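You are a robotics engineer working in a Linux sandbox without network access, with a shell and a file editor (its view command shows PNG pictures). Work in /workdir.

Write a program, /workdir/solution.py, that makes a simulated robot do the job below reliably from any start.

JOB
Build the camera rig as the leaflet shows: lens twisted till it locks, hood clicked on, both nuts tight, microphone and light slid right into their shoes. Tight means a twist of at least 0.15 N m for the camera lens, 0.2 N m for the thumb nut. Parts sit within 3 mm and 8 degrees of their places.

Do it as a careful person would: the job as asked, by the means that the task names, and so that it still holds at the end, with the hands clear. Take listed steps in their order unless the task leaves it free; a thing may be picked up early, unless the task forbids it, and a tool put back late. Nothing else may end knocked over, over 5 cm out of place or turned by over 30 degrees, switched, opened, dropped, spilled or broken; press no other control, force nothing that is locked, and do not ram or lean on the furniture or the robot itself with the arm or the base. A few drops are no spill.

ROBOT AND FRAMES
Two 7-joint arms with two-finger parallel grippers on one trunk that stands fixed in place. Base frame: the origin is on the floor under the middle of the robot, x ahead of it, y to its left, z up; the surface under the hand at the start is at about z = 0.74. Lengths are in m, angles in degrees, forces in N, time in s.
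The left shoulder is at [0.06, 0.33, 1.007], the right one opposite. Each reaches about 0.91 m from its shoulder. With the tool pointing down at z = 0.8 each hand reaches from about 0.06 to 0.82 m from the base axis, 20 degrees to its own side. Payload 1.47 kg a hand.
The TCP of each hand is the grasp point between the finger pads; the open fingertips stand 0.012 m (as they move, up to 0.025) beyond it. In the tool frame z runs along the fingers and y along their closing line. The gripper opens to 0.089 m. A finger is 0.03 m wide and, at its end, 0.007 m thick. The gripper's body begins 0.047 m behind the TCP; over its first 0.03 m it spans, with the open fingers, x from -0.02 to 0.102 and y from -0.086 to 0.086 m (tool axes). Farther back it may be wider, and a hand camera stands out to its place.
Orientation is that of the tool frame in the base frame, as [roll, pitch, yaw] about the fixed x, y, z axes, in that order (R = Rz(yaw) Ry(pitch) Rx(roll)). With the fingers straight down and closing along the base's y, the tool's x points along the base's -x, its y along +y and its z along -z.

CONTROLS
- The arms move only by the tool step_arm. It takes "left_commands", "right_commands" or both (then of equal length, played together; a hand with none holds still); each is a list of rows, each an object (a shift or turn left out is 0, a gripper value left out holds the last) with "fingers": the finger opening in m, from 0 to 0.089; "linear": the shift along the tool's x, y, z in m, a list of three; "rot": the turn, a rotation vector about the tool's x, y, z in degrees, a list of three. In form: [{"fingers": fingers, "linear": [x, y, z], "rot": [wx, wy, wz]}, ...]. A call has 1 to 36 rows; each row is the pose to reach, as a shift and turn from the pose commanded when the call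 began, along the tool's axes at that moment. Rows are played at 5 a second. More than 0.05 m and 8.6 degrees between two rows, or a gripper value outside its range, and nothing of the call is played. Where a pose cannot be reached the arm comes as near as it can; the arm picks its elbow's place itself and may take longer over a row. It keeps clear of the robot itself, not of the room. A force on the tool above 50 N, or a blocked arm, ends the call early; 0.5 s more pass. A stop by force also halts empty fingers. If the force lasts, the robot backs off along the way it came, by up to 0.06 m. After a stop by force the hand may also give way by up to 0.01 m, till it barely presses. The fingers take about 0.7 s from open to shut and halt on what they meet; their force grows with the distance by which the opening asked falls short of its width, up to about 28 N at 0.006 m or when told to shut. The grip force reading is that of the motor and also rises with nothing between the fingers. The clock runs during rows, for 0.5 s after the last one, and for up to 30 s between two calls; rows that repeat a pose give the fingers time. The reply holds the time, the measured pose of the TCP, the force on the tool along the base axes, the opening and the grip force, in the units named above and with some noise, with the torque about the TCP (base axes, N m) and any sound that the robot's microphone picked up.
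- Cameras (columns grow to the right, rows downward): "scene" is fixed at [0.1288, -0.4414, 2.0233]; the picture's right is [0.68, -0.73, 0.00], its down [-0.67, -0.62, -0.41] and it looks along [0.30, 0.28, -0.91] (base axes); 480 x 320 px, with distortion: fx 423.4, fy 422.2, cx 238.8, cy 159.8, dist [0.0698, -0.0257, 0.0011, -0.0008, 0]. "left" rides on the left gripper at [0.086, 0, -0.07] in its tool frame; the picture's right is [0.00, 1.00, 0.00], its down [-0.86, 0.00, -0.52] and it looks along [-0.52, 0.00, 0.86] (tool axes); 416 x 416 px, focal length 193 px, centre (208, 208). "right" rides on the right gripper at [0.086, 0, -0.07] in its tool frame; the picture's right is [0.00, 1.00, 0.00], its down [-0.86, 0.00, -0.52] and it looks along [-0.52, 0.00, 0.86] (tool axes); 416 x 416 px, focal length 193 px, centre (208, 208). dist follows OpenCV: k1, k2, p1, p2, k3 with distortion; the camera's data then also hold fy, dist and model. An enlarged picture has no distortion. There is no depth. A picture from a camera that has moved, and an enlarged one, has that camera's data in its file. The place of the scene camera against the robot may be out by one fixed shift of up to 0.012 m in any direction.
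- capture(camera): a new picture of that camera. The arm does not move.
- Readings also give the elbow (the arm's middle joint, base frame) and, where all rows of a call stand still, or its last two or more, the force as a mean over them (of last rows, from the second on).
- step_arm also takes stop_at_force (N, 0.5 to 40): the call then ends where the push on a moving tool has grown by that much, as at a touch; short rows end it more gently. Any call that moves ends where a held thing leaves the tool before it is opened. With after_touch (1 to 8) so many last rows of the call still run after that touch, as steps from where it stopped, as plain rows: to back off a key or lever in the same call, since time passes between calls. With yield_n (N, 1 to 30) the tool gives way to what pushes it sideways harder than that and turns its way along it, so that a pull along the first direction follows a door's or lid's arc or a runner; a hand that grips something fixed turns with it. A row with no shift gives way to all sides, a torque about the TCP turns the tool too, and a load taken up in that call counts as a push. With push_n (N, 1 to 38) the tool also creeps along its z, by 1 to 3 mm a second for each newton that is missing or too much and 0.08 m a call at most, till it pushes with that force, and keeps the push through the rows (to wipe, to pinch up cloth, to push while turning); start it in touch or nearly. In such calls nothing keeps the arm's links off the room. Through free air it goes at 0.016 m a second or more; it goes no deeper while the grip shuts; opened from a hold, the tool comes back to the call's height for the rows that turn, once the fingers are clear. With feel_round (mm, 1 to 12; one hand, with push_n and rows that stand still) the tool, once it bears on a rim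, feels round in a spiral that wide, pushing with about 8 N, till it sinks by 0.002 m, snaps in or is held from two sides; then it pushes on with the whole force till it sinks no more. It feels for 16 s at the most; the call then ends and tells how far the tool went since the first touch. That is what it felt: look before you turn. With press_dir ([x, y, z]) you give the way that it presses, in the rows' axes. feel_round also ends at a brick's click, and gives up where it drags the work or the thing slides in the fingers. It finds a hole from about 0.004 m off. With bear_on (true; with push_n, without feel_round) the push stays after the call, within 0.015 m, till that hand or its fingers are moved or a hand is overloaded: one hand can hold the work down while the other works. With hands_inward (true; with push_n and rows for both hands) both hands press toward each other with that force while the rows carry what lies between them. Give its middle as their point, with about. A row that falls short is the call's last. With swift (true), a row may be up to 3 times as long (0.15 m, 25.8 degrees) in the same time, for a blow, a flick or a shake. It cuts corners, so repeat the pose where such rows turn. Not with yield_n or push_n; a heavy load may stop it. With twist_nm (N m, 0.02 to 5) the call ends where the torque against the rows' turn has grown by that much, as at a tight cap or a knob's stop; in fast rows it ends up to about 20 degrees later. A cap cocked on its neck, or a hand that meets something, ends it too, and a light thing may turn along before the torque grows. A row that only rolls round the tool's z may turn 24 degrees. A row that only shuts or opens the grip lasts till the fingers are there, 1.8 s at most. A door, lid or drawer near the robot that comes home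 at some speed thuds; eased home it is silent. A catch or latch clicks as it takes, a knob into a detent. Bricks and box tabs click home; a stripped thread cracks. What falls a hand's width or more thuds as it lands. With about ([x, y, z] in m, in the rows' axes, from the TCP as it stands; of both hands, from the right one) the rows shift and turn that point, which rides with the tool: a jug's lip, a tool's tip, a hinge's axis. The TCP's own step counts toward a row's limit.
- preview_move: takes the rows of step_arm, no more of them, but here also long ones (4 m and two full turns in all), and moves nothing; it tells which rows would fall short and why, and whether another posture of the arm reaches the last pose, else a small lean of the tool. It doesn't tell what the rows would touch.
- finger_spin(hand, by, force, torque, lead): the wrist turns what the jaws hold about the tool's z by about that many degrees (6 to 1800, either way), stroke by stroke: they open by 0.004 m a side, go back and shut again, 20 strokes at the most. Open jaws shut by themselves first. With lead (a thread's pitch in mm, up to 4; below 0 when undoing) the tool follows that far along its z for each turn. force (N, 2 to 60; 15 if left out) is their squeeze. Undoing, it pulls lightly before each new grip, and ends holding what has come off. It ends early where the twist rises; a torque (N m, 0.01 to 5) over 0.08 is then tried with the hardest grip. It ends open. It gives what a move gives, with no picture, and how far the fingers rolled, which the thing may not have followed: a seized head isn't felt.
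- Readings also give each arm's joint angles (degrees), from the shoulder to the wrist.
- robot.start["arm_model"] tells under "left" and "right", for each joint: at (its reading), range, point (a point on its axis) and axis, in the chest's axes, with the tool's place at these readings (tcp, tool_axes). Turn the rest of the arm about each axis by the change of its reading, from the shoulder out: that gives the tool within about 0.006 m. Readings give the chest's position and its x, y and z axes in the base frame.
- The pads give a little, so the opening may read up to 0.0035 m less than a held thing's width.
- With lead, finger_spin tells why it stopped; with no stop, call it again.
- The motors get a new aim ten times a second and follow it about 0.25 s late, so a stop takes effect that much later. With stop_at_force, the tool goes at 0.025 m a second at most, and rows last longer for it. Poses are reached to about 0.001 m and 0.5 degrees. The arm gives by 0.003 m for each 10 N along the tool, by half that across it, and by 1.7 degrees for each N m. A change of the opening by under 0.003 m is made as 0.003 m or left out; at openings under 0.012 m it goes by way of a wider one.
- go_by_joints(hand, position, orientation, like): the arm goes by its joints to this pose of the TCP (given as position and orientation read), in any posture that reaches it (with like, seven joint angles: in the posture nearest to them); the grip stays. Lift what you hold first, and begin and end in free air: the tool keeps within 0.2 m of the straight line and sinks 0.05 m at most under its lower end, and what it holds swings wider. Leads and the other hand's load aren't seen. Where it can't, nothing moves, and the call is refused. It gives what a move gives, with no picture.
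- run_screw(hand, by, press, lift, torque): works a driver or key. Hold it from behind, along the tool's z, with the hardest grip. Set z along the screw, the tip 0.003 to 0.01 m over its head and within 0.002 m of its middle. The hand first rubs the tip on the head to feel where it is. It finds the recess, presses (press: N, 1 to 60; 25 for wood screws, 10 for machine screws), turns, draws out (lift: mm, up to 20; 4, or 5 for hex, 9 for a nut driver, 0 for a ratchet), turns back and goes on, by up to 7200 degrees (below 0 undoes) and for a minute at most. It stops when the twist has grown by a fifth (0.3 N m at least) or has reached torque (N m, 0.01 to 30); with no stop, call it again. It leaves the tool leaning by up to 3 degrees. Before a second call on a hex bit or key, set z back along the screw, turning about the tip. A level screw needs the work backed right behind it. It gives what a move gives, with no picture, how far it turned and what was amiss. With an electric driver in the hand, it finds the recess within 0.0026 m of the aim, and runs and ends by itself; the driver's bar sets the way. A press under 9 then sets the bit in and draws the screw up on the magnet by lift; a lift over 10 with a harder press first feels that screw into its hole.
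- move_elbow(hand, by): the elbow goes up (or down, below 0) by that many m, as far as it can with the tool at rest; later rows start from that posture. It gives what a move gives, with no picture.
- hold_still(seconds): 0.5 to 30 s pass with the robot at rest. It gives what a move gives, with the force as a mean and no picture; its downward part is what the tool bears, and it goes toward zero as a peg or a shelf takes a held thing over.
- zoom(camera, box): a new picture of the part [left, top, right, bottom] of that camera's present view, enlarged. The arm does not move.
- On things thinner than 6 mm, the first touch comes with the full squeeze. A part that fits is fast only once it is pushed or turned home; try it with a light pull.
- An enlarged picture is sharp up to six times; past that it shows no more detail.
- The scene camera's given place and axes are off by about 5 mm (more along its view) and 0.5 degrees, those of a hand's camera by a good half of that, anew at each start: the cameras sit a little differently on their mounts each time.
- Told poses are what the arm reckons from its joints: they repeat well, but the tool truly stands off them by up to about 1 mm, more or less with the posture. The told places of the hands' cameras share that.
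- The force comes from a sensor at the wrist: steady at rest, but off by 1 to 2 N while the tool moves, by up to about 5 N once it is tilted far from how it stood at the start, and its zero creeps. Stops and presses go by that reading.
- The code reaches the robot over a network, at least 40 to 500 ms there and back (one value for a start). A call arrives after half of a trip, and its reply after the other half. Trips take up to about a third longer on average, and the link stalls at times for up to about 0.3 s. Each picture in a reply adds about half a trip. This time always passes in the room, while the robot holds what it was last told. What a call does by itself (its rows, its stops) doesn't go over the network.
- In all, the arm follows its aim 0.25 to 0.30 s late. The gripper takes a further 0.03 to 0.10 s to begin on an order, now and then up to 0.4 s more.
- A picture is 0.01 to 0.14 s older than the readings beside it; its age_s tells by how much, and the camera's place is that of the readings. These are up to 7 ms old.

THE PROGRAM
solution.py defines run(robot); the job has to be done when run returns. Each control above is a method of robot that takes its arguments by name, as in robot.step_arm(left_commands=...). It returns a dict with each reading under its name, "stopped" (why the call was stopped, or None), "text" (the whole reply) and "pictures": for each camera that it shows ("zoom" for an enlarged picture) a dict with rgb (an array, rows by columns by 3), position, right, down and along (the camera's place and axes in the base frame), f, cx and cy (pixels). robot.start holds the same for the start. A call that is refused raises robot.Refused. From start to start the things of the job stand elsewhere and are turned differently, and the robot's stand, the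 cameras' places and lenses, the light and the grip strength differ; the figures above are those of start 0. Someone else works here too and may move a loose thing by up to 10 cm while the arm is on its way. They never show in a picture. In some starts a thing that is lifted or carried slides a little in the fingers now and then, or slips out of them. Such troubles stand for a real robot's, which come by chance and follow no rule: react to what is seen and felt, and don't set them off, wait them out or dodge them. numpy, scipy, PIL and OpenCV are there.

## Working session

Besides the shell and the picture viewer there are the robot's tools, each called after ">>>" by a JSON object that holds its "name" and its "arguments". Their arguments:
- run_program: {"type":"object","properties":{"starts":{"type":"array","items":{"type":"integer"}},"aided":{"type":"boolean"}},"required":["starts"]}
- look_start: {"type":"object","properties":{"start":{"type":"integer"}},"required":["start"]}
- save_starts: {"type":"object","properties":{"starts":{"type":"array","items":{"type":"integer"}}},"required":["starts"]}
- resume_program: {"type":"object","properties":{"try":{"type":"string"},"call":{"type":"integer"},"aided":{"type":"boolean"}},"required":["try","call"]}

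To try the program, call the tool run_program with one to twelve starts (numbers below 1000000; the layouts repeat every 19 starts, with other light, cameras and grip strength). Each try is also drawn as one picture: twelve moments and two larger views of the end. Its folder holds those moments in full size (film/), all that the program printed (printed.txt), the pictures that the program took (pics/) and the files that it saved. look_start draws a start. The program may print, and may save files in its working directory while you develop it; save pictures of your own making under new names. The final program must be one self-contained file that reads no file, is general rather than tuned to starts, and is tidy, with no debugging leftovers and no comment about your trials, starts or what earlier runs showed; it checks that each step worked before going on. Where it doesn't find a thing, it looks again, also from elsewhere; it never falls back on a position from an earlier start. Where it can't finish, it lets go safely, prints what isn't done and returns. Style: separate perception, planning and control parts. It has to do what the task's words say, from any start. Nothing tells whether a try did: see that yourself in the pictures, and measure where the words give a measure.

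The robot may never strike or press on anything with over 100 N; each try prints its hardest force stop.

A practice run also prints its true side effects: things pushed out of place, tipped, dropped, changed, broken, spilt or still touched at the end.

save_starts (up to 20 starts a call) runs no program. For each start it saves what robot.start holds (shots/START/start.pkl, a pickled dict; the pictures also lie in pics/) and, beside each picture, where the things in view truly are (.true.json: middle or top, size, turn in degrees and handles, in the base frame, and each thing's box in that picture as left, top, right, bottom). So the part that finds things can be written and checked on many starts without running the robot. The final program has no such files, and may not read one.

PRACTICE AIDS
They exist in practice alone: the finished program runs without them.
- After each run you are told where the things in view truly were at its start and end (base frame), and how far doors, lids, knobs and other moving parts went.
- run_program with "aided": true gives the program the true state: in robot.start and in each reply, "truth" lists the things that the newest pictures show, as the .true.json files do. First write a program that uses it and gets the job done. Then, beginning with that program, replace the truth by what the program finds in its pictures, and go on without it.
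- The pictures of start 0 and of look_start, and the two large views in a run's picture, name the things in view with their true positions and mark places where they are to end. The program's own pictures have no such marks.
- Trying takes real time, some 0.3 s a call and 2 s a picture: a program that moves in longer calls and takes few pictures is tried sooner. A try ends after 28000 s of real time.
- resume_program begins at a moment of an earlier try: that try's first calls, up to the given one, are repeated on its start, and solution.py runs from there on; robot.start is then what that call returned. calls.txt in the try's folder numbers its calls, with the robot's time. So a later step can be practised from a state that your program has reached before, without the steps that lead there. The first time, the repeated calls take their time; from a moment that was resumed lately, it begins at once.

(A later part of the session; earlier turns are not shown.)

```bash
cd /workdir; ls; wc -l src/*; ls dev | tr '\n' ' '; ls -d runs/* 2>/dev/null | tail -5; ls -d tries/* 2>/dev/null | tail -5
```

```text
build.py
dev
lib.py
log.txt
mont.py
pics
runs
shots
solution.py
src
start0
   114 src/00_head.py
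   155 src/10_shape.py
   352 src/15_things.py
   211 src/30_vision.py
   135 src/32_fit.py
   150 src/34_find.py
   132 src/36_eyes.py
    95 src/40_kin.py
   540 src/45_plan.py
   147 src/60_arms.py
   262 src/70_handle.py
   374 src/80_job.py
  2667 total
ap.py col.py crop.py dims.py dl.sh ds.py e1.py e10.py e2.py e3.py e4.py e5.py e6.py e7.py e8.py e9.py ex.py eye0.pkl flip.py hd.py hook.py lay.py lg.sh lib_old.py mk.py mo.py rf.py sc.py sc2.py se.py sh2.py show.py sr.py src_039 src_old st.py start0.py sub.py sv.py sv2.py t.py tb.py tc.py tc2.py tf.py tf2.py tools.py tp.py ts.py tt.py x.pkl x0.py x1.py x2.py x3.py x4.py x5.py x6.py y1.py y2.py y3.py z1.py runs/043_start26
runs/043_start32
runs/043_start33
runs/043_start34
runs/043_start37
```

```bash
cd /workdir; cat src/80_job.py
```

```text
# ======================================================================================
# Control: joining parts
# ======================================================================================

class Fitter(Handler):
    """Joins a part to the rig, in one of the ways that the leaflet shows, and checks the joint."""

    LENS_TWIST, NUT_TWIST = 0.28, 0.35
    SPIRAL = [0.55 * MM * np.sqrt(k) * np.array([np.cos(2.4 * k), np.sin(2.4 * k)]) for k in (0, *range(3, 18))]
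    CAMERA_HOLDS = tuple(Pinch((x, 19, 22), EZ, 44, (14, 8)) for x in (-45, 45))

    def __init__(self, robot):
        super().__init__(robot)
        self.watching = False
        self.asides = itertools.cycle((0, 0, 0.0012, 0, -0.0012))

    # ---- lining up

    def views_of(self, thing, hand):
        """Pictures of a part and its seat by the hand at work, and by the other one if it is watching."""
        area = np.vstack([thing.surroundings(), apply(thing.goal(), thing.kind.cloud), thing.host.cloud()])
        views = [self.eyes.look(h, area) for h in ((hand, hand.other) if self.watching else (hand,))]
        if not self.eyes.locate_rig(views):
            self.world.base.lose()
            raise Trouble("the base does not show where it was")
        return views

    def sight(self, thing):
        """Measures a held part and the rig in the same pictures."""
        self.check_load(thing.carrier)
        if not self.eyes.locate_held(self.views_of(thing, thing.carrier), thing):
            raise Trouble(f"the {thing.name} does not show in the fingers")

    def sight_seated(self, thing, hand):
        """Measures a part that was left on the rig; one that has not entered its host counts as loose."""
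        if not self.eyes.locate_seated(self.views_of(thing, hand), thing):
            thing.lose()
            raise Trouble(f"the {thing.name} does not show in its place")
        if not thing.has_entered():
            thing.put(thing.pose)
            raise Trouble(f"the {thing.name} is not in its place")

    def post_watch(self, thing, busy):
        """Brings the free hand's camera to a place from which it sees the work from another side."""
        reach = self.planner.lookout(thing.carrier.other, thing, busy)
        if reach:
            self.enter(reach, 1, alone=False)
        self.watching = reach is not None

    def retake(self, thing):
        """Takes hold of a part whose joint is not finished; gives the hand's reach."""
        reach = self.planner.regrasp(thing)
        if not reach:
            raise Trouble(f"the {thing.name} can't be taken where it is")
        self.enter(reach, 1)
        self.sight_seated(thing, reach.hand)
        where = thing.pose @ reach.twin
        self.arms.glide(reach.hand, [where @ reach.grasp.tool @ shift(z=-back) for back in (0.085, 0.04)], stride=0.01)
        self.close_in(reach.hand, where @ reach.grasp.tool)
        self.grip(thing, reach.hand, reach.grasp)
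        thing.take(reach.hand, where)
        return reach

    @contextlib.contextmanager
    def lined_up(self, thing):
        """Brings a part just before its seat, or takes it where it is if it has entered that already.

        Gives the hand and its poses for moves in the seat's frame. After trouble, the hand takes the part
        back the way it came, or leaves it there if it is caught.
        """
        site, fresh, self.watching = rig_site(thing), not thing.fitted, False
        place = self.bring(thing, site) if fresh else self.retake(thing)
        hand, way = place.hand, site.way

        def tool(move):
            return thing.goal() @ move @ place.twin @ inverse(thing.local)

        if fresh:
            self.carry(place, [tool(move) for move in way])
            self.post_watch(thing, [tool(way[1]), tool(way[-1]), tool(way[-1]) @ shift(z=-0.06), place.poses[0]])
            self.sight(thing)
            self.arms.glide(hand, [tool(way[0])], stride=0.01)
        free = hand.force
        try:
            if fresh:
                self.arms.touch(hand, tool(way[1]), 4)
                self.sight(thing)
                self.arms.settle(hand, tool(way[1]))
            yield hand, tool
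        except Trouble:
            if thing.carrier is not hand:
                self.withdraw(hand)
            elif any(self.arms.touch(hand, tool(move), 4) for move in way[1::-1]) and thing.has_entered():
                self.arms.relax(hand, free)
                self.let_go(thing, hand, thing.host)
            raise
        self.confirm(thing, hand)

    @contextlib.contextmanager
    def steadied(self, hand, thing, pinches, busy):
        """Has a hand hold a fitted part still while the other hand works at the busy poses."""
        reach = self.planner.steadying(hand, thing, pinches, busy)
        if not reach:
            raise Trouble(f"the {thing.name} can't be held still")
        self.enter(reach, 1, alone=False)
        self.close_in(hand, reach.poses[-1])
        self.grip(thing, hand, reach.grasp)
        self.watching = True
        try:
            yield
        finally:
            self.watching = False
            self.withdraw(hand)
            self.rise(hand)

    # ---- pushing and checking

    def slide_home(self, thing, hand, target, force=5):
        """Moves a part straight into a loose seat till it bears there; on the rim, it feels for the way in."""
        direction, free = -thing.goal()[:3, :3] @ unit(thing.entry), hand.force
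        for search in (3, 3, 5, None):
            short = (target - hand.pose)[:3, 3] @ direction
            touched = self.arms.touch(hand, moved(hand.aim, (max(short, 0) + 0.007) * direction), force)
            self.check_load(hand)
            short = (target - hand.pose)[:3, 3] @ direction
            if -0.004 < short < 0.002 and (touched or (free - hand.force) @ direction > 1.5):
                return
            if short < 0 or not search:
                break
            self.arms.press(hand, direction, 8, feel_round=search)
            self.arms.relax(hand, free)
        raise Trouble(f"the {thing.name} did not go into its place")

    def tap_in(self, thing, hand, tool, start, enough, force):
        """Eases a part in where a firm push would shift the rig; after each tap on the rim it tries beside that."""
        for aside in self.SPIRAL:
            self.arms.settle(hand, tool(shift(*aside, start)))
            outside = hand.aim
            self.arms.touch(hand, moved(outside, -0.012 * thing.goal()[:3, 2]), force, 0.001)
            self.check_load(hand)
            if thing.misfit()[0] < enough:
                return
            self.arms.glide(hand, [outside], stride=0.002)
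        raise Trouble(f"the {thing.name} did not go into its place")

    def shove(self, hand, direction, free, limit, step):
        """Pushes step by step, giving way sideways, till a catch is heard or the push reaches a limit."""
        for _ in range(20):
            load = hand.force - free
            if self.arms.heard("snap", "click") or -load @ direction > limit:
                break
            self.arms.nudge(hand, step * direction + 0.2 * MM * (load - (load @ direction) * direction))

    def holds_fast(self, hand, direction):
        """Tries a joint with a light pull."""
        before = hand.force
        self.arms.nudge(hand, 0.003 * direction)
        pull = (before - hand.force) @ direction
        self.arms.nudge(hand, -0.003 * direction)
        return pull > 1.0

    def confirm(self, thing, hand):
        """Checks in pictures that a part sits in its place."""
        self.sight_seated(thing, hand)
        if not thing.is_home():
            raise Trouble(f"the {thing.name} is not all the way in")
        thing.local, thing.done = thing.seat, True

    # ---- the kinds of joint

    def drop_in(self, thing):
        """Lowers a part into its brackets or over the posts."""
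        with self.lined_up(thing) as (hand, tool):
            free = hand.force
            self.slide_home(thing, hand, tool(np.eye(4)))
            self.arms.relax(hand, free * (1, 1, 0))
            self.let_go(thing, hand, thing.host)

    def twist_on(self, lens):
        """Pushes the lens into the mount and turns it clockwise, stroke by stroke, till it is tight."""
        with self.lined_up(lens) as (hand, tool):
            if lens.misfit()[0] > 0.0022:
                self.tap_in(lens, hand, tool, 0.008, 0.0022, 2.5)
            centre, axis, start = lens.pose[:3, 3], lens.pose[:3, 2], hand.aim
            for _ in range(6):
                if self.twist(hand, centre, axis):
                    break
                if lens.carrier is hand and not self.holds_fast(hand, axis):
                    raise Trouble("the lens did not catch in its mount")
                lens.put(lens.goal(), lens.host)
                self.arms.set_fingers(hand, lens.width + 0.01)
                self.arms.glide(hand, [start], sweep=5)
                self.arms.set_fingers(hand, 0)
            else:
                raise Trouble("the lens did not lock")
            self.let_go(lens, hand, lens.host)

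    def twist(self, hand, centre, axis):
        """One clockwise stroke about an axis, slow where the torque rises; tells whether it came tight."""
        def turn_by(degrees):
            self.arms.play(hand, [turn_about(centre, axis, -degrees) @ hand.aim] * 4)
            return hand.moment(centre, axis)

        slack = turn_by(0)
        stroke = [turn_about(centre, axis, -degrees) @ hand.aim for degrees in range(2, 41, 2)]
        if not self.arms.play(hand, stroke + stroke[-1:] * 2, twist_nm=0.15):
            return False
        return any(turn_by(1.5) - slack > self.LENS_TWIST for _ in range(10))

    def click_on(self, hood):
        """Pushes the hood onto the lens till it clicks, while the other hand holds the camera."""
        with self.lined_up(hood) as (hand, tool):
            with self.steadied(hand.other, self.world.things["camera"], self.CAMERA_HOLDS, [tool(np.eye(4))]):
                if not hood.has_entered():
                    self.sight(hood)
                    self.arms.settle(hand, tool(shift(z=0.009)))
                free, inward = hand.force, -hood.goal()[:3, 2]
                self.slide_home(hood, hand, tool(shift(z=0.001)))
                self.shove(hand, inward, free, 32, 0.003)
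                clicked = self.arms.heard("snap", "click")
                self.arms.relax(hand, free)
                if not clicked and not self.holds_fast(hand, -inward):
                    raise Trouble("the hood did not click")
                self.let_go(hood, hand, hood.host)

    def screw_on(self, nut):
        """Sets a nut on its post's thread and spins it down tight."""
        with self.lined_up(nut) as (hand, tool):
            free = hand.force
            if not nut.has_entered():
                self.tap_in(nut, hand, tool, 0.014, 0.009, 4)
            self.arms.relax(hand, free, 1.2)
            nut.put(nut.goal(), nut.host)
            if not any(self.arms.spin(hand, 900, self.NUT_TWIST, 1.15) for _ in range(6)):
                raise Trouble(f"the {nut.name} did not come tight")
            self.back_off(hand)

    def slide_in(self, thing):
        """Sets a foot on the bar, toe first, and slides it along that into its shoe, up to the stop.

        It is let go even if it sticks: standing by itself sets it straight for the next try.
        """
        with self.lined_up(thing) as (hand, tool):
            free, along = hand.force, thing.goal()[:3, 1]
            if not thing.has_entered():
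                start = shift(next(self.asides), -0.0235, 0) @ turn_about((0, 0.01, 0), EX, -1)
                self.arms.settle(hand, tool(raised(start, 0.004)))
                if not self.arms.touch(hand, tool(raised(start, -0.005)), 2, 0.002):
                    raise Trouble(f"the {thing.name} did not meet the bar")
                self.arms.nudge(hand, -0.0006 * EZ)
            self.arms.touch(hand, moved(hand.aim, (thing.misfit()[0] + 0.0055) * along), 5, 0.002)
            self.shove(hand, along, free, 4.5, 0.0015)
            self.arms.relax(hand, free)
            self.check_load(hand)
            self.let_go(thing, hand, thing.host)

    def slot_in(self, thing):
        """Lays the filter against the light's face and slides it down that into the slot."""
        with self.lined_up(thing) as (hand, tool):
            if not thing.has_entered():
                self.arms.touch(hand, tool(shift(0, -0.003, 0.0375)), 4, 0.002)
                self.arms.touch(hand, tool(shift(0, 0.002, 0.0375)), 1.5, 0.001)
            self.slide_home(thing, hand, tool(np.eye(4)), 4)
            self.let_go(thing, hand, thing.host)


# ======================================================================================
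# The job
# ======================================================================================

class Builder(Fitter):
    """Works through the leaflet; after trouble it goes on with the first step that is not done."""

    TRIES = 7

    def __init__(self, robot):
        super().__init__(robot)
        self.base_site, self.way_made, self.failures = None, False, collections.Counter()
        self.leaflet = [(self.world.things[name], join) for name, join in [
            ("battery", self.drop_in), ("camera", self.drop_in), ("lens", self.twist_on), ("hood", self.click_on),
            ("left grip", self.drop_in), ("right grip", self.drop_in), ("bar", self.drop_in),
            ("left nut", self.screw_on), ("right nut", self.screw_on),
            ("microphone", self.slide_in), ("light", self.slide_in), ("filter", self.slot_in)]]

    def next_step(self):
        """The thing to deal with next and how; None when all parts are on."""
        base = self.world.base
        if not self.world.riders(base) and (base.carrier or base.pose[0, 1] < 0.6):
            return base, self.face_base
        if self.world.things["camera"].done and not self.way_made:
            return base, self.make_way
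        return next(((thing, join) for thing, join in self.leaflet if not thing.done), None)

    def face_base(self, base):
        """Turns the base round, so that its lens side faces the robot."""
        self.base_site = self.base_site or table_site(base.pose @ turn(EZ, 180))
        self.set_down(base, self.base_site)

    def make_way(self, _):
        """Sets aside the parts that would hinder the work, or that the growing rig would hem in."""
        for listing in (self.planner.in_the_way, self.planner.hemmed_in):
            for thing in listing():
                any(self.attempt(thing, self.set_aside) for _ in range(2))
        self.way_made = True

    def attempt(self, thing, step):
        """Tries a step once, with the hands free of other things; tells whether it worked."""
        try:
            for load in map(self.world.load, self.world.hands):
                if load and (load is not thing or self.failures[thing] % 3 == 2):
                    self.set_aside(load)
            for needed in (self.world.base, thing):
                self.find(needed)
            step(thing)
            return True
        except Trouble as trouble:
            print(f"{thing.name}: {trouble}")
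            self.recover()
            return False

    def recover(self):
        """Gets the hands into free air after trouble, and shuns the pose at which it came."""
        if self.last_reach:
            self.planner.shunned.append((self.last_reach.hand, self.last_reach.poses[-1]))
        for hand in self.world.hands:
            with contextlib.suppress(Trouble):
                self.check_load(hand)
            with contextlib.suppress(Trouble):
                if not self.world.load(hand) and hand.pose[2, 3] < GATE_Z - 0.1:
                    self.withdraw(hand)
                self.rise(hand)

    def build(self):
        self.survey()
        while step := self.next_step() or self.inspect():
            self.work(*step)

    def inspect(self):
        """Looks the finished rig over; gives the step that has to be done again, if any."""
        self.eyes.review(self.scan(self.world.base.middle()))
        self.failures.update(thing for thing, _ in self.leaflet if not thing.done)
        return self.next_step()

    def work(self, thing, step):
        self.world.pair_up()
        if self.failures[thing] >= self.TRIES:
            raise Trouble(f"giving up on the {thing.name}")
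        if not self.attempt(thing, step):
            self.failures[thing] += 1

    def leave(self):
        """Sets down what is still held and takes the hands away."""
        for hand, way in itertools.product(self.world.hands, (self.set_aside, self.set_aside, self.put_down)):
            try:
                if self.world.load(hand):
                    way(self.world.load(hand))
            except Trouble:
                self.recover()
        for hand in self.world.hands:
            with contextlib.suppress(Trouble):
                self.make_room(hand)


def run(robot):
    builder = Builder(robot)
    try:
        builder.build()
    except Trouble as trouble:
        print(trouble)
    builder.leave()
    undone = [thing.name for thing, _ in builder.leaflet if not thing.done]
    print("Not done: " + ", ".join(undone) if undone else "The rig is built.")
```

```bash
cd /workdir; cat src/45_plan.py
```

```text
# ======================================================================================
# Planning: clearances, grasps and ways
# ======================================================================================

GATE_Z = 1.0
WIDEST = 0.088
DOWN = pose(np.diag([-1.0, 1.0, -1.0]))


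@functools.cache
def gripper_arrays(gap):
    spans = np.array([box[:3] for box in gripper_boxes(gap)]) * MM
    return spans.mean(2), np.ptp(spans, axis=2) / 2, np.array([box[3] for box in gripper_boxes(gap)]) * MM


def clearance(tool, gap, points, table=True):
    """How far the gripper keeps from the points and the table beyond its margins, up to 0.02."""
    middle, half, margin = gripper_arrays(round(gap, 3))
    p = (points - tool[:3, 3]) @ tool[:3, :3]
    p[:, 1] = np.abs(p[:, 1])
    p = p[(np.abs(p[:, 0] - 0.025) < 0.11) & (p[:, 1] < 0.12) & (np.abs(p[:, 2] + 0.135) < 0.185)]
    least = 0.02
    if len(p):
        least = (np.linalg.norm(np.maximum(np.abs(p[:, None] - middle) - half, 0), axis=2) - margin).min()
    if table:
        up = tool[2, :3] * (1, -np.sign(tool[2, 1]), 1)
        least = min(least, (tool[2, 3] + middle @ up - half @ np.abs(up) - 1.5 * margin - TABLE_Z).min())
    return min(least, 0.02)


def gripper_cloud(tool, gap):
    """Points along the edges and over the faces of a gripper, with its margins."""
    middle, half, margin = gripper_arrays(round(gap, 3))
    points = []
    for m, h in zip(middle, half + margin[:, None]):
        grid = np.stack(np.meshgrid(*[np.linspace(-1, 1, int(a / 0.007) + 2) for a in h]), -1).reshape(-1, 3)
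        points.append(m + h * grid[np.abs(grid).max(1) == 1])
    points = np.vstack(points)
    return apply(tool, np.vstack([points, points * (1, -1, 1)]))


def in_between(poses, stride=0.02, sweep=20):
    """The poses with more between them."""
    result = [poses[0]]
    for a, b in zip(poses, poses[1:]):
        n = int(max(np.array(difference(a, b)) / (stride, sweep))) + 1
        result += [blend(a, b, (k + 1) / n) for k in range(n)]
    return result


class Grasp:
    """A way to hold a thing: the tool's pose in the thing's frame, the width between the pads, a cost."""

    def __init__(self, tool, width, cost=0.0):
        self.tool, self.width, self.cost = tool, width, cost

    def opening(self, room):
        return min(self.width + room, WIDEST)


@functools.cache
def grasps_of(kind, pinches=None):
    """The grasps that the pinches allow without the gripper touching the thing elsewhere."""
    found = []
    for pinch in pinches or kind.pinches:
        first = -EY if pinch.axis[2] else -EZ
        for angle, flip, lean, (rank, depth) in itertools.product(
                [a for a in pinch.angles if a >= 0 or not kind.round], SIDES, pinch.leans, enumerate(pinch.depths)):
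            tool = (shift(*pinch.middle) @ turn(EX, lean) @ frame(flip * pinch.axis, turn(pinch.axis, angle)[:3, :3] @ first)
                    @ shift(z=depth - finger_tip(pinch.width)))
            if clearance(tool, min(pinch.width + 0.008, WIDEST), kind.cloud, False) > 0:
                found.append(Grasp(tool, pinch.width, pinch.cost + 0.5 * rank + abs(lean) / 8))
    return found


class Reach:
    """A checked way for a hand: poses from a gate in free air inward, and the posture at the gate."""

    def __init__(self, hand, poses, joints, gap):
        self.hand, self.poses, self.joints, self.gap = hand, poses, joints, gap
        self.grasp, self.twin = None, np.eye(4)


class Site:
    """Where a thing is to go.

    way lists its poses there, from outside in, as moves in its seat's frame. slants is the span of angles
    that the tool may make with the seat's z.
    """

    def __init__(self, seat, way, exact=False, slants=(0, 180)):
        self.seat, self.way, self.exact, self.slants = seat, way, exact, slants

    def tools(self, grasp, twin):
        return [self.seat @ move @ twin @ grasp.tool for move in self.way]


def table_site(where, lean=np.eye(4)):
    up = inverse(where)[:3, 2]
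    return Site(where, [shift(*up * height) @ lean for height in (0.04, 0.015, 0)])


def rig_site(thing):
    """A part's place on the rig, with the way in."""
    def along(axis, *distances):
        return [shift(*axis * d * MM) for d in distances]

    shoe = [shift(0, -0.0235, 0.03), shift(0, -0.0235, 0.005), shift(0, -0.0235, 0), np.eye(4)]
    ways = {"battery": along(EZ, 45, 13, 0), "camera": along(EY, 45, 13, 0),
            "lens": along(EZ, 28, 9, 0) + [turn(EZ, -40)], "hood": along(EZ, 28, 10, 0),
            "grip": along(EZ, 125, 99, 0), "bar": along(EZ, 50, 25, 0), "nut": along(EZ, 40, 15, 0),
            "microphone": shoe, "light": shoe, "filter": [shift(0, -0.003, 0.07), shift(0, -0.003, 0.047), np.eye(4)]}
    kind = thing.name.split()[-1]
    return Site(thing.goal(), ways[kind], True, {"nut": (0, 8), "hood": (20, 52)}.get(kind, (0, 180)))


class Planner:
    """Finds grasps, ways and viewpoints that the arms can reach and that keep clear of all that is known."""

    PICK_ROOMS, RELEASE_ROOM = (0.018, 0.01), 0.009

    def __init__(self, world, start):
        self.world = world
        self.kin = {hand: Kinematics(start, hand.name) for hand in world.hands}
        self.homes, self.shunned, self.reserved = {}, [], np.zeros((0, 3))
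        for hand in world.hands:
            home = shift(0.33, 0.42 * hand.side, 1.1) @ turn(EZ, 180) @ DOWN
            self.homes[hand] = Reach(hand, [home], self.kin[hand].best(home)[0], WIDEST)

    def obstacles(self, without=None):
        standing = [t for t in self.world.known() if t is not without and not isinstance(t.carrier, Hand)]
        return np.vstack([self.world.clutter] + [t.cloud() for t in standing])

    def links(self, hand, joints):
        """Points along the middle of an arm, from the shoulder to the wrist."""
        tool, places = self.kin[hand].forward(joints)
        places = np.vstack([places, apply(tool, (0, 0, -0.22))])
        return np.vstack([np.linspace(a, b, 6) for a, b in zip(places, places[1:])])

    def apart(self, hand, joints, gap, other_joints, other_gap):
        """Whether the two arms keep clear of each other in these postures."""
        tools = self.kin[hand].forward(joints)[0], self.kin[hand.other].forward(other_joints)[0]
        links = self.links(hand, joints), self.links(hand.other, other_joints)
        if cKDTree(links[0]).query(links[1])[0].min() < 0.15:
            return False
        if np.linalg.norm(tools[0][:3, 3] - tools[1][:3, 3]) > 0.5:
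            return True
        clouds = gripper_cloud(tools[0], gap), gripper_cloud(tools[1], other_gap)
        return (clearance(tools[0], gap, clouds[1], False) > 0
                and min(cKDTree(links[k]).query(clouds[1 - k][::4])[0].min() for k in (0, 1)) > 0.075)

    def ease(self, hand, tool):
        return self.kin[hand].best(tool)[1]

    def postures(self, hand, poses, last=None):
        """Postures along poses that end in the easiest one; None where the arm can't follow."""
        chain = [self.kin[hand].best(poses[-1], last, 3)[0]]
        for tool in in_between(poses, 0.05)[-2::-1]:
            if chain[0] is None:
                break
            joints = self.kin[hand].best(tool, chain[0], 40)[0]
            chain.insert(0, joints if joints is not None and np.abs(joints - chain[0]).max() < 45 else None)
        return None if chain[0] is None else chain

    def gate(self, hand, tool):
        """A pose in free air over a pose, drawn toward the shoulder where that is far."""
        inward = unit((self.kin[hand].shoulder - tool[:3, 3]) * (1, 1, 0))
        gates = [moved(tool, pull * inward + max(GATE_Z - tool[2, 3], 0) * EZ) for pull in np.arange(0, 0.2, 0.04)]
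        return min(enumerate(gates), key=lambda g: self.ease(hand, g[1]) + 0.7 * g[0])[1]

    def reach(self, hand, poses, gap, points):
        """Checks a way inward from the gate over its first pose."""
        poses = [self.gate(hand, poses[0])] + list(poses)
        if any(clearance(tool, gap, points) < 0 for tool in in_between(poses)):
            return None
        chain = self.postures(hand, poses)
        return chain and Reach(hand, poses, chain[0], gap)

    def swing_is_free(self, hand, start, end):
        """Whether an arm, with its load, can go between two postures by its joints."""
        points, load = self.obstacles(), self.world.load(hand)
        tree = cKDTree(points)
        for joints in np.linspace(start, end, int(np.abs(end - start).max() / 10) + 3)[1:-1]:
            tool = self.kin[hand].forward(joints)[0]
            if (clearance(tool, hand.gap, points) < 0.012 or tree.query(self.links(hand, joints))[0].min() < 0.09
                    or not self.apart(hand, joints, hand.gap, hand.other.joints, hand.other.gap)
                    or load and tree.query(apply(tool @ load.local, load.kind.cloud[::7]))[0].min() < 0.025):
                return False
        return True

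    def routes(self, reach):
        """Free ways by the joints to a reach's gate, the shortest first, each as a list of (pose, posture)."""
        hand, kin = reach.hand, self.kin[reach.hand]
        home, middle = self.homes[hand], (hand.joints + reach.joints) / 2
        halfway = kin.forward(middle)[0]
        stops = [(moved(halfway, (0.45 - halfway[0, 3], 0, 1.1 - halfway[2, 3])), middle), (home.poses[0], middle),
                 (moved(home.poses[0], (0.1, -0.2 * hand.side, 0.05)), middle)]
        escapes = [(moved(hand.pose, (dx, dy * hand.side, dz)), hand.joints)
                   for dy, dz, dx in itertools.product((0.15, 0), (0, 0.14), (0, -0.08, 0.1))]
        for stages in [[]] + [[stop] for stop in stops + escapes] + [[e, (home.poses[0], home.joints)] for e in escapes]:
            route = [(tool, kin.best(tool, near, 3)[0]) for tool, near in stages] + [(reach.poses[0], reach.joints)]
            postures = [hand.joints] + [joints for _, joints in route]
            if all(b is not None and self.swing_is_free(hand, a, b) for a, b in zip(postures, postures[1:])):
                yield route

    def load_room(self, thing, where, tree):
        """How far a thing at a pose keeps from the table and from the points of a tree."""
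        cloud = apply(where, thing.kind.cloud[::4])
        return min(tree.query(cloud, distance_upper_bound=0.05)[0].min(), cloud[:, 2].min() - TABLE_Z + 0.005)

    def low_ways(self, hand, target):
        """Straight ways that take a laden hand to a pose just over the things, turning it one way or the other."""
        load, points, start = self.world.load(hand), self.obstacles(), hand.aim
        tree = cKDTree(points)

        def is_free(tool):
            from_ends = min(np.linalg.norm((tool - end)[:2, 3]) for end in (start, target))
            return (self.load_room(load, tool @ load.local, tree) > min(0.006 + 0.6 * from_ends, 0.025)
                    and clearance(tool, hand.gap, points) > min(0.4 * from_ends - 0.001, 0.012))

        for detour in (0, 180) if difference(start, target)[1] > 100 else (0,):
            for lifts in sorted(itertools.product(np.arange(0, 0.15, 0.02), repeat=2), key=sum):
                a, b = raised(start, lifts[0]), raised(target, lifts[1])
                middle = blend(a, b, 0.5)
                way = [a, turn_about(middle[:3, 3], EZ, detour) @ middle, b, target]
                if all(map(is_free, in_between(way, 0.012, 6)[1:])):
                    yield way
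                    break

    # ---- taking and placing

    def rate(self, hand, tools, gap, points):
        """The cost of standing at some poses: awkward postures, little room, a tilted tool, failures there."""
        if max(tool[2, 2] for tool in tools) > -0.05:
            return np.inf
        room = 0.02
        for tool in tools:
            room = min(room, clearance(tool, gap, points))
            if room < 0:
                return np.inf
        failures = sum(h is hand and np.all(np.less(difference(bad, tool), (0.02, 20)))
                       for h, bad in self.shunned for tool in (tools[0], tools[-1]))
        return (max(self.ease(hand, tool) for tool in tools) + max(1 - room / 0.006, 0)
                + 1.5 * (1 + tools[-1][2, 2]) + failures)

    def pick_costs(self, thing, where, hand, grasp, points):
        """The ways to take a thing with a grasp, as (cost, tool pose, opening), the best first."""
        options = []
        for tool in np.array(thing.kind.alike(where)) @ grasp.tool:
            for rank, room in enumerate(self.PICK_ROOMS):
                cost = self.rate(hand, [tool], grasp.opening(room), points) + rank
                if cost < np.inf:
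                    options.append((cost + grasp.cost, tool, grasp.opening(room)))
                    break
        return sorted(options, key=lambda o: o[0])

    def pick_reach(self, hand, grasp, options, points, onward):
        """A way to one of the picks; those are liked from which the hand turns little to its onward pose."""
        for _, tool, gap in sorted(options, key=lambda o: o[0] + difference(o[1], onward)[1] / 90)[:4]:
            reach = self.reach(hand, [tool @ shift(z=-0.085), tool], gap, points)
            if reach and self.reach(hand, [raised(tool, 0.09), raised(tool, 0.002)], grasp.opening(0.003), points):
                reach.grasp = grasp
                return reach
        return None

    def still_fits(self, reach, tool):
        """Whether a planned pick can be shifted to the pose that a closer look calls for."""
        distance, angle = difference(reach.poses[-1], tool)
        return (distance < 0.02 and angle < 20 and self.ease(reach.hand, tool) < np.inf
                and min(clearance(tool @ shift(z=-back), reach.gap, self.obstacles()) for back in (0, 0.02)) > -0.002)

    def place_costs(self, thing, site, hand, grasp, points):
        """The ways to bring a thing to a site with a grasp, as (cost, twin), the best first."""
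        options = []
        for twin in thing.kind.twins:
            tools = site.tools(grasp, twin)
            if site.slants[0] <= angle_between(tools[-1][:3, 2], -site.seat[:3, 2]) <= site.slants[1]:
                options.append((self.rate(hand, tools[:0:-1], grasp.opening(self.RELEASE_ROOM), points), twin))
        return sorted((o for o in options if o[0] < np.inf), key=lambda o: o[0])

    def place_reach(self, site, hand, grasp, options, points, coming=None):
        """A way to one of the placings; those are liked to which the hand turns little from a pose it comes from."""
        gap = grasp.opening(self.RELEASE_ROOM)
        if coming is not None:
            options = sorted(options, key=lambda o: o[0] + difference(site.tools(grasp, o[1])[0], coming)[1] / 90)
        for _, twin in options[:4]:
            tools = site.tools(grasp, twin)
            reach = self.reach(hand, tools, gap, points)
            if reach and self.reach(hand, [tools[-1] @ shift(z=-0.06), tools[-1]], gap, points):
                reach.grasp, reach.twin = grasp, twin
                return reach
< truncated lines 294-303 >
... hand, grasp, points))
                 for hand in self.world.hands for grasp in grasps_of(thing.kind)]
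        return sorted(((o[0][0], hand, grasp, o) for hand, grasp, o in rated if o), key=lambda h: h[0])

    def direct(self, thing, holds, site):
        """A pick (None if it is held) and a placing by one hand."""
        points = self.obstacles(thing)
        near = points[np.linalg.norm(points - site.seat[:3, 3], axis=1) < 0.4]
        rated = [(cost, hand, grasp, picks, self.place_costs(thing, site, hand, grasp, near))
                 for cost, hand, grasp, picks in holds]
        for _, hand, grasp, picks, places in sorted((r for r in rated if r[4]), key=lambda r: r[0] + r[4][0][0])[:25]:
            place = self.place_reach(site, hand, grasp, places, points, None if picks else hand.pose)
            pick = place and picks and self.pick_reach(hand, grasp, picks, points, place.poses[1])
            if pick or place and not picks:
                return pick, None, place
        return None

    def meeting(self, thing, grasps, points):
        """Reaches for both hands, with their grasps, to a place in the air where one takes a thing from the other."""
        left, right = (grasps[hand].tool for hand in self.world.hands)
        centring = inverse(frame(right[:3, 2] - left[:3, 2], left[:3, 2] + right[:3, 2], (left + right)[:3, 3] / 2))
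        tree, options = cKDTree(points), []
        for lean, swing, x, z in itertools.product((0, 25, 50, -25), (0, 25, -25), (0.42, 0.48), (0.84, 0.88, 0.94, 1.03)):
            where = shift(x, 0, z) @ turn(EZ, swing) @ turn(EY, -lean) @ frame(EY, -EZ) @ centring
            if self.load_room(thing, where, tree) > 0.03 and all(
                    clearance(where @ g.tool, g.opening(0.014), points) > 0.015 for g in grasps.values()):
                options.append((sum(self.ease(hand, where @ g.tool) for hand, g in grasps.items()) + 15 * z, where))
        for _, where in sorted(options, key=lambda o: o[0])[:5]:
            reaches = [self.reach(hand, [where @ g.tool @ shift(z=-0.12), where @ g.tool], g.opening(0.014), points)
                       for hand, g in grasps.items()]
            if all(reaches):
                a, b = reaches
                a.grasp, b.grasp = grasps.values()
                if self.apart(a.hand, self.postures(a.hand, a.poses)[-1], a.gap, self.postures(b.hand, b.poses)[-1], b.gap):
                    return reaches
        return None

    def relayed(self, thing, holds, site):
        """A pick, a meeting of the hands and a placing by the second hand."""
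        points = self.obstacles(thing)
        near = points[np.linalg.norm(points - site.seat[:3, 3], axis=1) < 0.4]
        places = [(hand, grasp, self.place_costs(thing, site, hand, grasp, near))
                  for hand in self.world.hands for grasp in grasps_of(thing.kind)]
        pairs = [(first[0] + second[2][0][0] + second[1].cost, first, second) for first in holds[:30] for second in places
                 if second[2] and second[0] is not first[1]
                 and 70 < angle_between(first[2].tool[:3, 2], second[1].tool[:3, 2]) < 150]
        for _, (_, giver, given, picks), (taker, taken, options) in sorted(pairs, key=lambda p: p[0])[:300]:
            clouds = [gripper_cloud(given.tool @ shift(z=-back), given.opening(0.014)) for back in (0, 0.02)]
            if min(clearance(taken.tool @ shift(z=-back), taken.opening(0.014), np.vstack(clouds), False)
                   for back in (0, 0.02)) < 0.002:
                continue
            place = self.place_reach(site, taker, taken, options, points)
            meeting = place and self.meeting(thing, {giver: given, taker: taken}, points)
            pick = meeting and picks and self.pick_reach(giver, given, picks, points, meeting[0].poses[-1])
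            if pick or meeting and not picks:
                return pick, meeting, place
        return None

    def transfer(self, thing, site, where=None):
        """How to bring a thing to a site: a pick, a meeting and a placing; the first two may be None."""
        holds = self.holds(thing, where)
        return self.direct(thing, holds, site) or self.relayed(thing, holds, site)

    def regrasp(self, thing):
        """A way to take a part that has entered its host, with a grasp that can finish the joint."""
        points = self.obstacles(thing)
        options = [(cost + grasp.cost, hand, grasp, twin) for hand in self.world.hands for grasp in grasps_of(thing.kind)
                   for cost, twin in self.place_costs(thing, rig_site(thing), hand, grasp, points)]
        for _, hand, grasp, twin in sorted(options, key=lambda o: o[0])[:20]:
            tool = thing.pose @ twin @ grasp.tool
            reach = self.reach(hand, [tool @ shift(z=-0.085), tool], grasp.opening(self.RELEASE_ROOM), points)
            if reach:
                reach.grasp, reach.twin = grasp, twin
                return reach
        return None

    # ---- making room

    def blockers(self, thing, site):
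        """The loose parts that keep a thing from being brought to a site; the way that they bar is reserved."""
        others = [t for t in self.world.loose() if t.host and t is not thing and not t.kind.holder]
        for other in others:
            other.found = False
        pick, meeting, place = self.transfer(thing, site) or (None, None, None)
        for other in others:
            other.found = True
        tools = [(tool, reach.gap) for reach in (pick, *(meeting or ()), place) if reach for tool in in_between(reach.poses)]
        self.reserved = np.vstack([self.reserved] + [gripper_cloud(*tool)[::9] for tool in tools])
        return [other for other in others if any(clearance(*tool, other.cloud(), False) < 0.002 for tool in tools)]

    def front_zone(self, length=0.135):
        """Points in front of the base where the lens and the hood need room."""
        grid = np.mgrid[-0.045:0.046:0.01, -length:-0.05:0.01].reshape(2, -1).T
        return apply(self.world.base.pose, np.column_stack([grid, 0 * grid[:, 0]]))

    def in_the_way(self):
        """The loose parts that stand where the lens and the hood need room."""
        zone = cKDTree(self.front_zone()[:, :2])
        return [thing for thing in self.world.loose()
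                if thing.name not in ("base", "lens") and zone.query(thing.cloud()[:, :2])[0].min() < 0.006]

    def hemmed_in(self):
        """The loose parts that could not be taken to their places once the parts before them are on the rig."""
        parts = {thing: thing.local for thing in self.world.loose() if thing.host}
        hemmed = []
        for thing in parts:
            if not (thing.kind.holder or self.transfer(thing, rig_site(thing)) or self.stopover(thing, rig_site(thing))):
                hemmed.append(thing)
            thing.put(thing.goal(), thing.host)
        for thing, where in parts.items():
            thing.put(where)
        return hemmed

    def spots(self, thing):
        """Free places on the table to stand a thing, the handiest first."""
        base, bare = self.world.base, self.world.bare
        reserved = self.reserved[self.reserved[:, 2] < TABLE_Z + np.ptp(thing.kind.cloud[:, 2]) + 0.01]
        taken = cKDTree(np.vstack([self.obstacles(thing), self.front_zone(), reserved])[:, :2])
        radius = np.linalg.norm((thing.kind.cloud - thing.kind.middle)[:, :2], axis=1).max()
        places = bare[::11]
        places = places[places[:, 0] < base.pose[0, 3] + 0.05]
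        room = np.minimum(taken.query(places)[0] - radius, 0.05)
        rim = radius * np.array([(np.cos(a), np.sin(a)) for a in np.linspace(0, 2 * np.pi, 8, endpoint=False)])
        good = (room > 0.012) & (cKDTree(bare).query(places[:, None] + rim)[0].max(1) < 0.003)
        if thing.carrier is None and thing.pose[2, 2] > 0.9:
            good &= np.linalg.norm(places - thing.middle()[:2], axis=1) > 0.04
        costs = np.linalg.norm(places - (0.45, base.pose[1, 3] / 2), axis=1) - 6 * room
        if not self.world.things["hood"].done:
            costs += 0.3 * (cKDTree(self.front_zone(0.3)[:, :2]).query(places)[0] < radius + 0.02)
        chosen = []
        for place in places[good][np.argsort(costs[good])]:
            if all(np.linalg.norm(place - c) > 0.05 for c in chosen):
                chosen.append(place)
        return chosen[:8]

    def stopover(self, thing, onward=None):
        """A site on the table for a thing and the plan to get it there; from there it can go onward."""
        holds, kind = self.holds(thing), thing.kind
        rests = [rest for rest in kind.rests if abs(rest[2, 3] - kind.holder) > 1e-6 or not kind.holder][:2]
        rests += [rest for rest in kind.rests[2:] if angle_between(rest[2, :3], thing.pose[2, :3]) < 20]
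        stands = [(rest, np.eye(4)) for rest in rests]
        if kind.righting:
            stands[1] = rests[0], kind.lying(turn(EX, kind.righting))
        for way, spot in itertools.product((self.direct, self.relayed), self.spots(thing)):
            for (rest, lean), yaw in itertools.product(stands, [0] if kind.round else [-90, 90, 0, 180]):
                site = table_site(flat_pose(*spot, yaw) @ shift(*-apply(rest, kind.middle)[:2]) @ rest, lean)
                plan = way(thing, holds, site)
                if plan and (not onward or self.transfer(thing, onward, site.seat)):
                    return site, plan
        return None

    # ---- looking and steadying

    def stations(self, hand, near=None):
        """Viewpoints over a hand's half of the table, or round a point."""
        if near is None:
            rows = ((0.42, 22), (0.57, 22), (0.72, 26))
            places = [(x, y, tilt) for k, y in enumerate((0.17, -0.02) if hand.side > 0 else (-0.40, -0.21))
                      for x, tilt in rows[::1 - 2 * k]]
        else:
            places = [(min(near[0] + dx, 0.74), near[1] + dy, 26) for dx, dy in
                      ((-0.13, 0.11), (0.05, 0.11), (-0.04, 0), (0.05, -0.11), (-0.13, -0.11))
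                      if self.world.load(hand.other) or (near[1] + dy > -0.05) == (hand.side > 0)]
        for x, y, tilt in places:
            tool = turn(EY, -tilt) @ turn(EZ, 180) @ DOWN
            tool = moved(tool, (max(x, 0.36), y, 1.1) - apply(tool, hand.mount[:3, 3]))
            joints = self.kin[hand].best(tool, hand.joints, 0.3)[0]
            if joints is not None:
                yield Reach(hand, [tool], joints, WIDEST)

    def calibration_tour(self, hand):
        """Viewpoints over the base with the hand turned and tilted in different ways."""
        point = apply(self.world.base.pose, (0, 0, 0.02))
        outward = unit((point - self.kin[hand].shoulder) * (1, 1, 0))
        heading = np.degrees(np.arctan2(outward[1], outward[0]))
        for yaw, tilt in ((180, 42), (100, 25), (20, 15), (-20, 0), (-100, 25)):
            for more in (0, 10, 20):
                tool = turn(np.cross(outward, EZ), tilt + more) @ turn(EZ, heading + yaw * hand.side) @ DOWN
                camera = tool @ hand.mount
                distance = (GATE_Z - 0.005 + camera[2, 3] - point[2]) / -camera[2, 2]
                tool = moved(tool, point - apply(camera @ turn(EX, 10), (0, 0, distance)))
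                tool = raised(tool, GATE_Z - tool[2, 3])
                joints = self.kin[hand].best(tool, hand.joints, 0.3)[0]
                if joints is not None and tool[0, 3] < point[0] + 0.1:
                    yield Reach(hand, [tool], joints, WIDEST)
                    break

    def insight(self, thing, tool, eye):
        """How much a view from an eye tells of a held thing's sliding and swinging, as a matrix."""
        at = tool @ thing.local
        points, across = thing.shape.outline(apply(inverse(at), eye))
        points, across = apply(thing.local, points), across @ thing.local[:3, :3].T
        covers = [(t.shape, t.pose) for t in self.world.known() if t.fitted]
        for shape, where in covers + [(gripper_shape(round(thing.carrier.gap, 3)), tool)]:
            shown = ~shape.hides(apply(inverse(where) @ tool, points), apply(inverse(where), eye), MM)
            points, across = points[shown], across[shown]
        slopes = np.column_stack([across[:, ::2], np.cross(points, across)[:, 1] / 0.03])
        return slopes.T @ slopes

    def keeps_apart(self, reach, busy):
        """Whether a reach keeps clear of the other arm, where that is and at its busy poses."""
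        hand, other = reach.hand, reach.hand.other
        working = [self.kin[other].best(tool, other.joints, 40)[0] for tool in busy]
        return all(self.apart(hand, joints, reach.gap, others, other.gap) for joints in self.postures(hand, reach.poses)[::-2]
                   for others in [other.joints] + working if others is not None)

    def lookout(self, hand, thing, busy):
        """A viewpoint that adds most to what the other hand's camera sees of its load, at its first busy pose."""
        target, points, options = apply(busy[0] @ thing.local, thing.kind.middle), self.obstacles(), []
        own = self.insight(thing, busy[0], (busy[0] @ hand.other.mount)[:3, 3]) + np.eye(3)
        for heading, dip in itertools.product(range(0, 360, 30), (25, 45)):
            way = (turn(EZ, heading) @ turn(EY, dip))[:3, 0]
            if way[0] > -0.5 and way[1] * hand.side < 0.5:
                gain = np.log(np.linalg.det(own + self.insight(thing, busy[0], target - 0.3 * way)))
                for roll, distance in itertools.product(range(0, 360, 45), (0.27, 0.35)):
                    camera = frame(-EZ, way, target - distance * way) @ turn(EZ, roll) @ turn(EX, -20)
                    tool = camera @ inverse(hand.mount)
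                    if tool[2, 2] < -0.2:
                        options.append((0.6 * self.ease(hand, tool) - gain + 5 * distance, tool))
        for cost, tool in sorted(options, key=lambda o: o[0])[:40]:
            reach = cost < np.inf and clearance(tool, WIDEST, points) > 0.019 and self.reach(hand, [tool], WIDEST, points)
            if reach and self.keeps_apart(reach, busy) and next(self.routes(reach), None):
                return reach
        return None

    def steadying(self, hand, thing, pinches, busy):
        """A grasp that holds a fitted thing still and keeps clear of the other hand at its busy poses."""
        points, other = self.obstacles(), hand.other
        points = np.vstack([points] + [gripper_cloud(tool, other.gap + self.RELEASE_ROOM) for tool in busy])
        options = [(self.rate(hand, [thing.pose @ g.tool], g.opening(0.012), points) + g.cost, g)
                   for g in grasps_of(thing.kind, pinches)]
        for cost, grasp in sorted(options, key=lambda o: o[0])[:20]:
            tool, gap = thing.pose @ grasp.tool, grasp.opening(0.012)
            reach = cost < np.inf and self.reach(hand, [tool @ shift(z=-0.085), tool], gap, points)
            if reach and self.keeps_apart(reach, busy):
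                reach.grasp = grasp
                return reach
        return None
```

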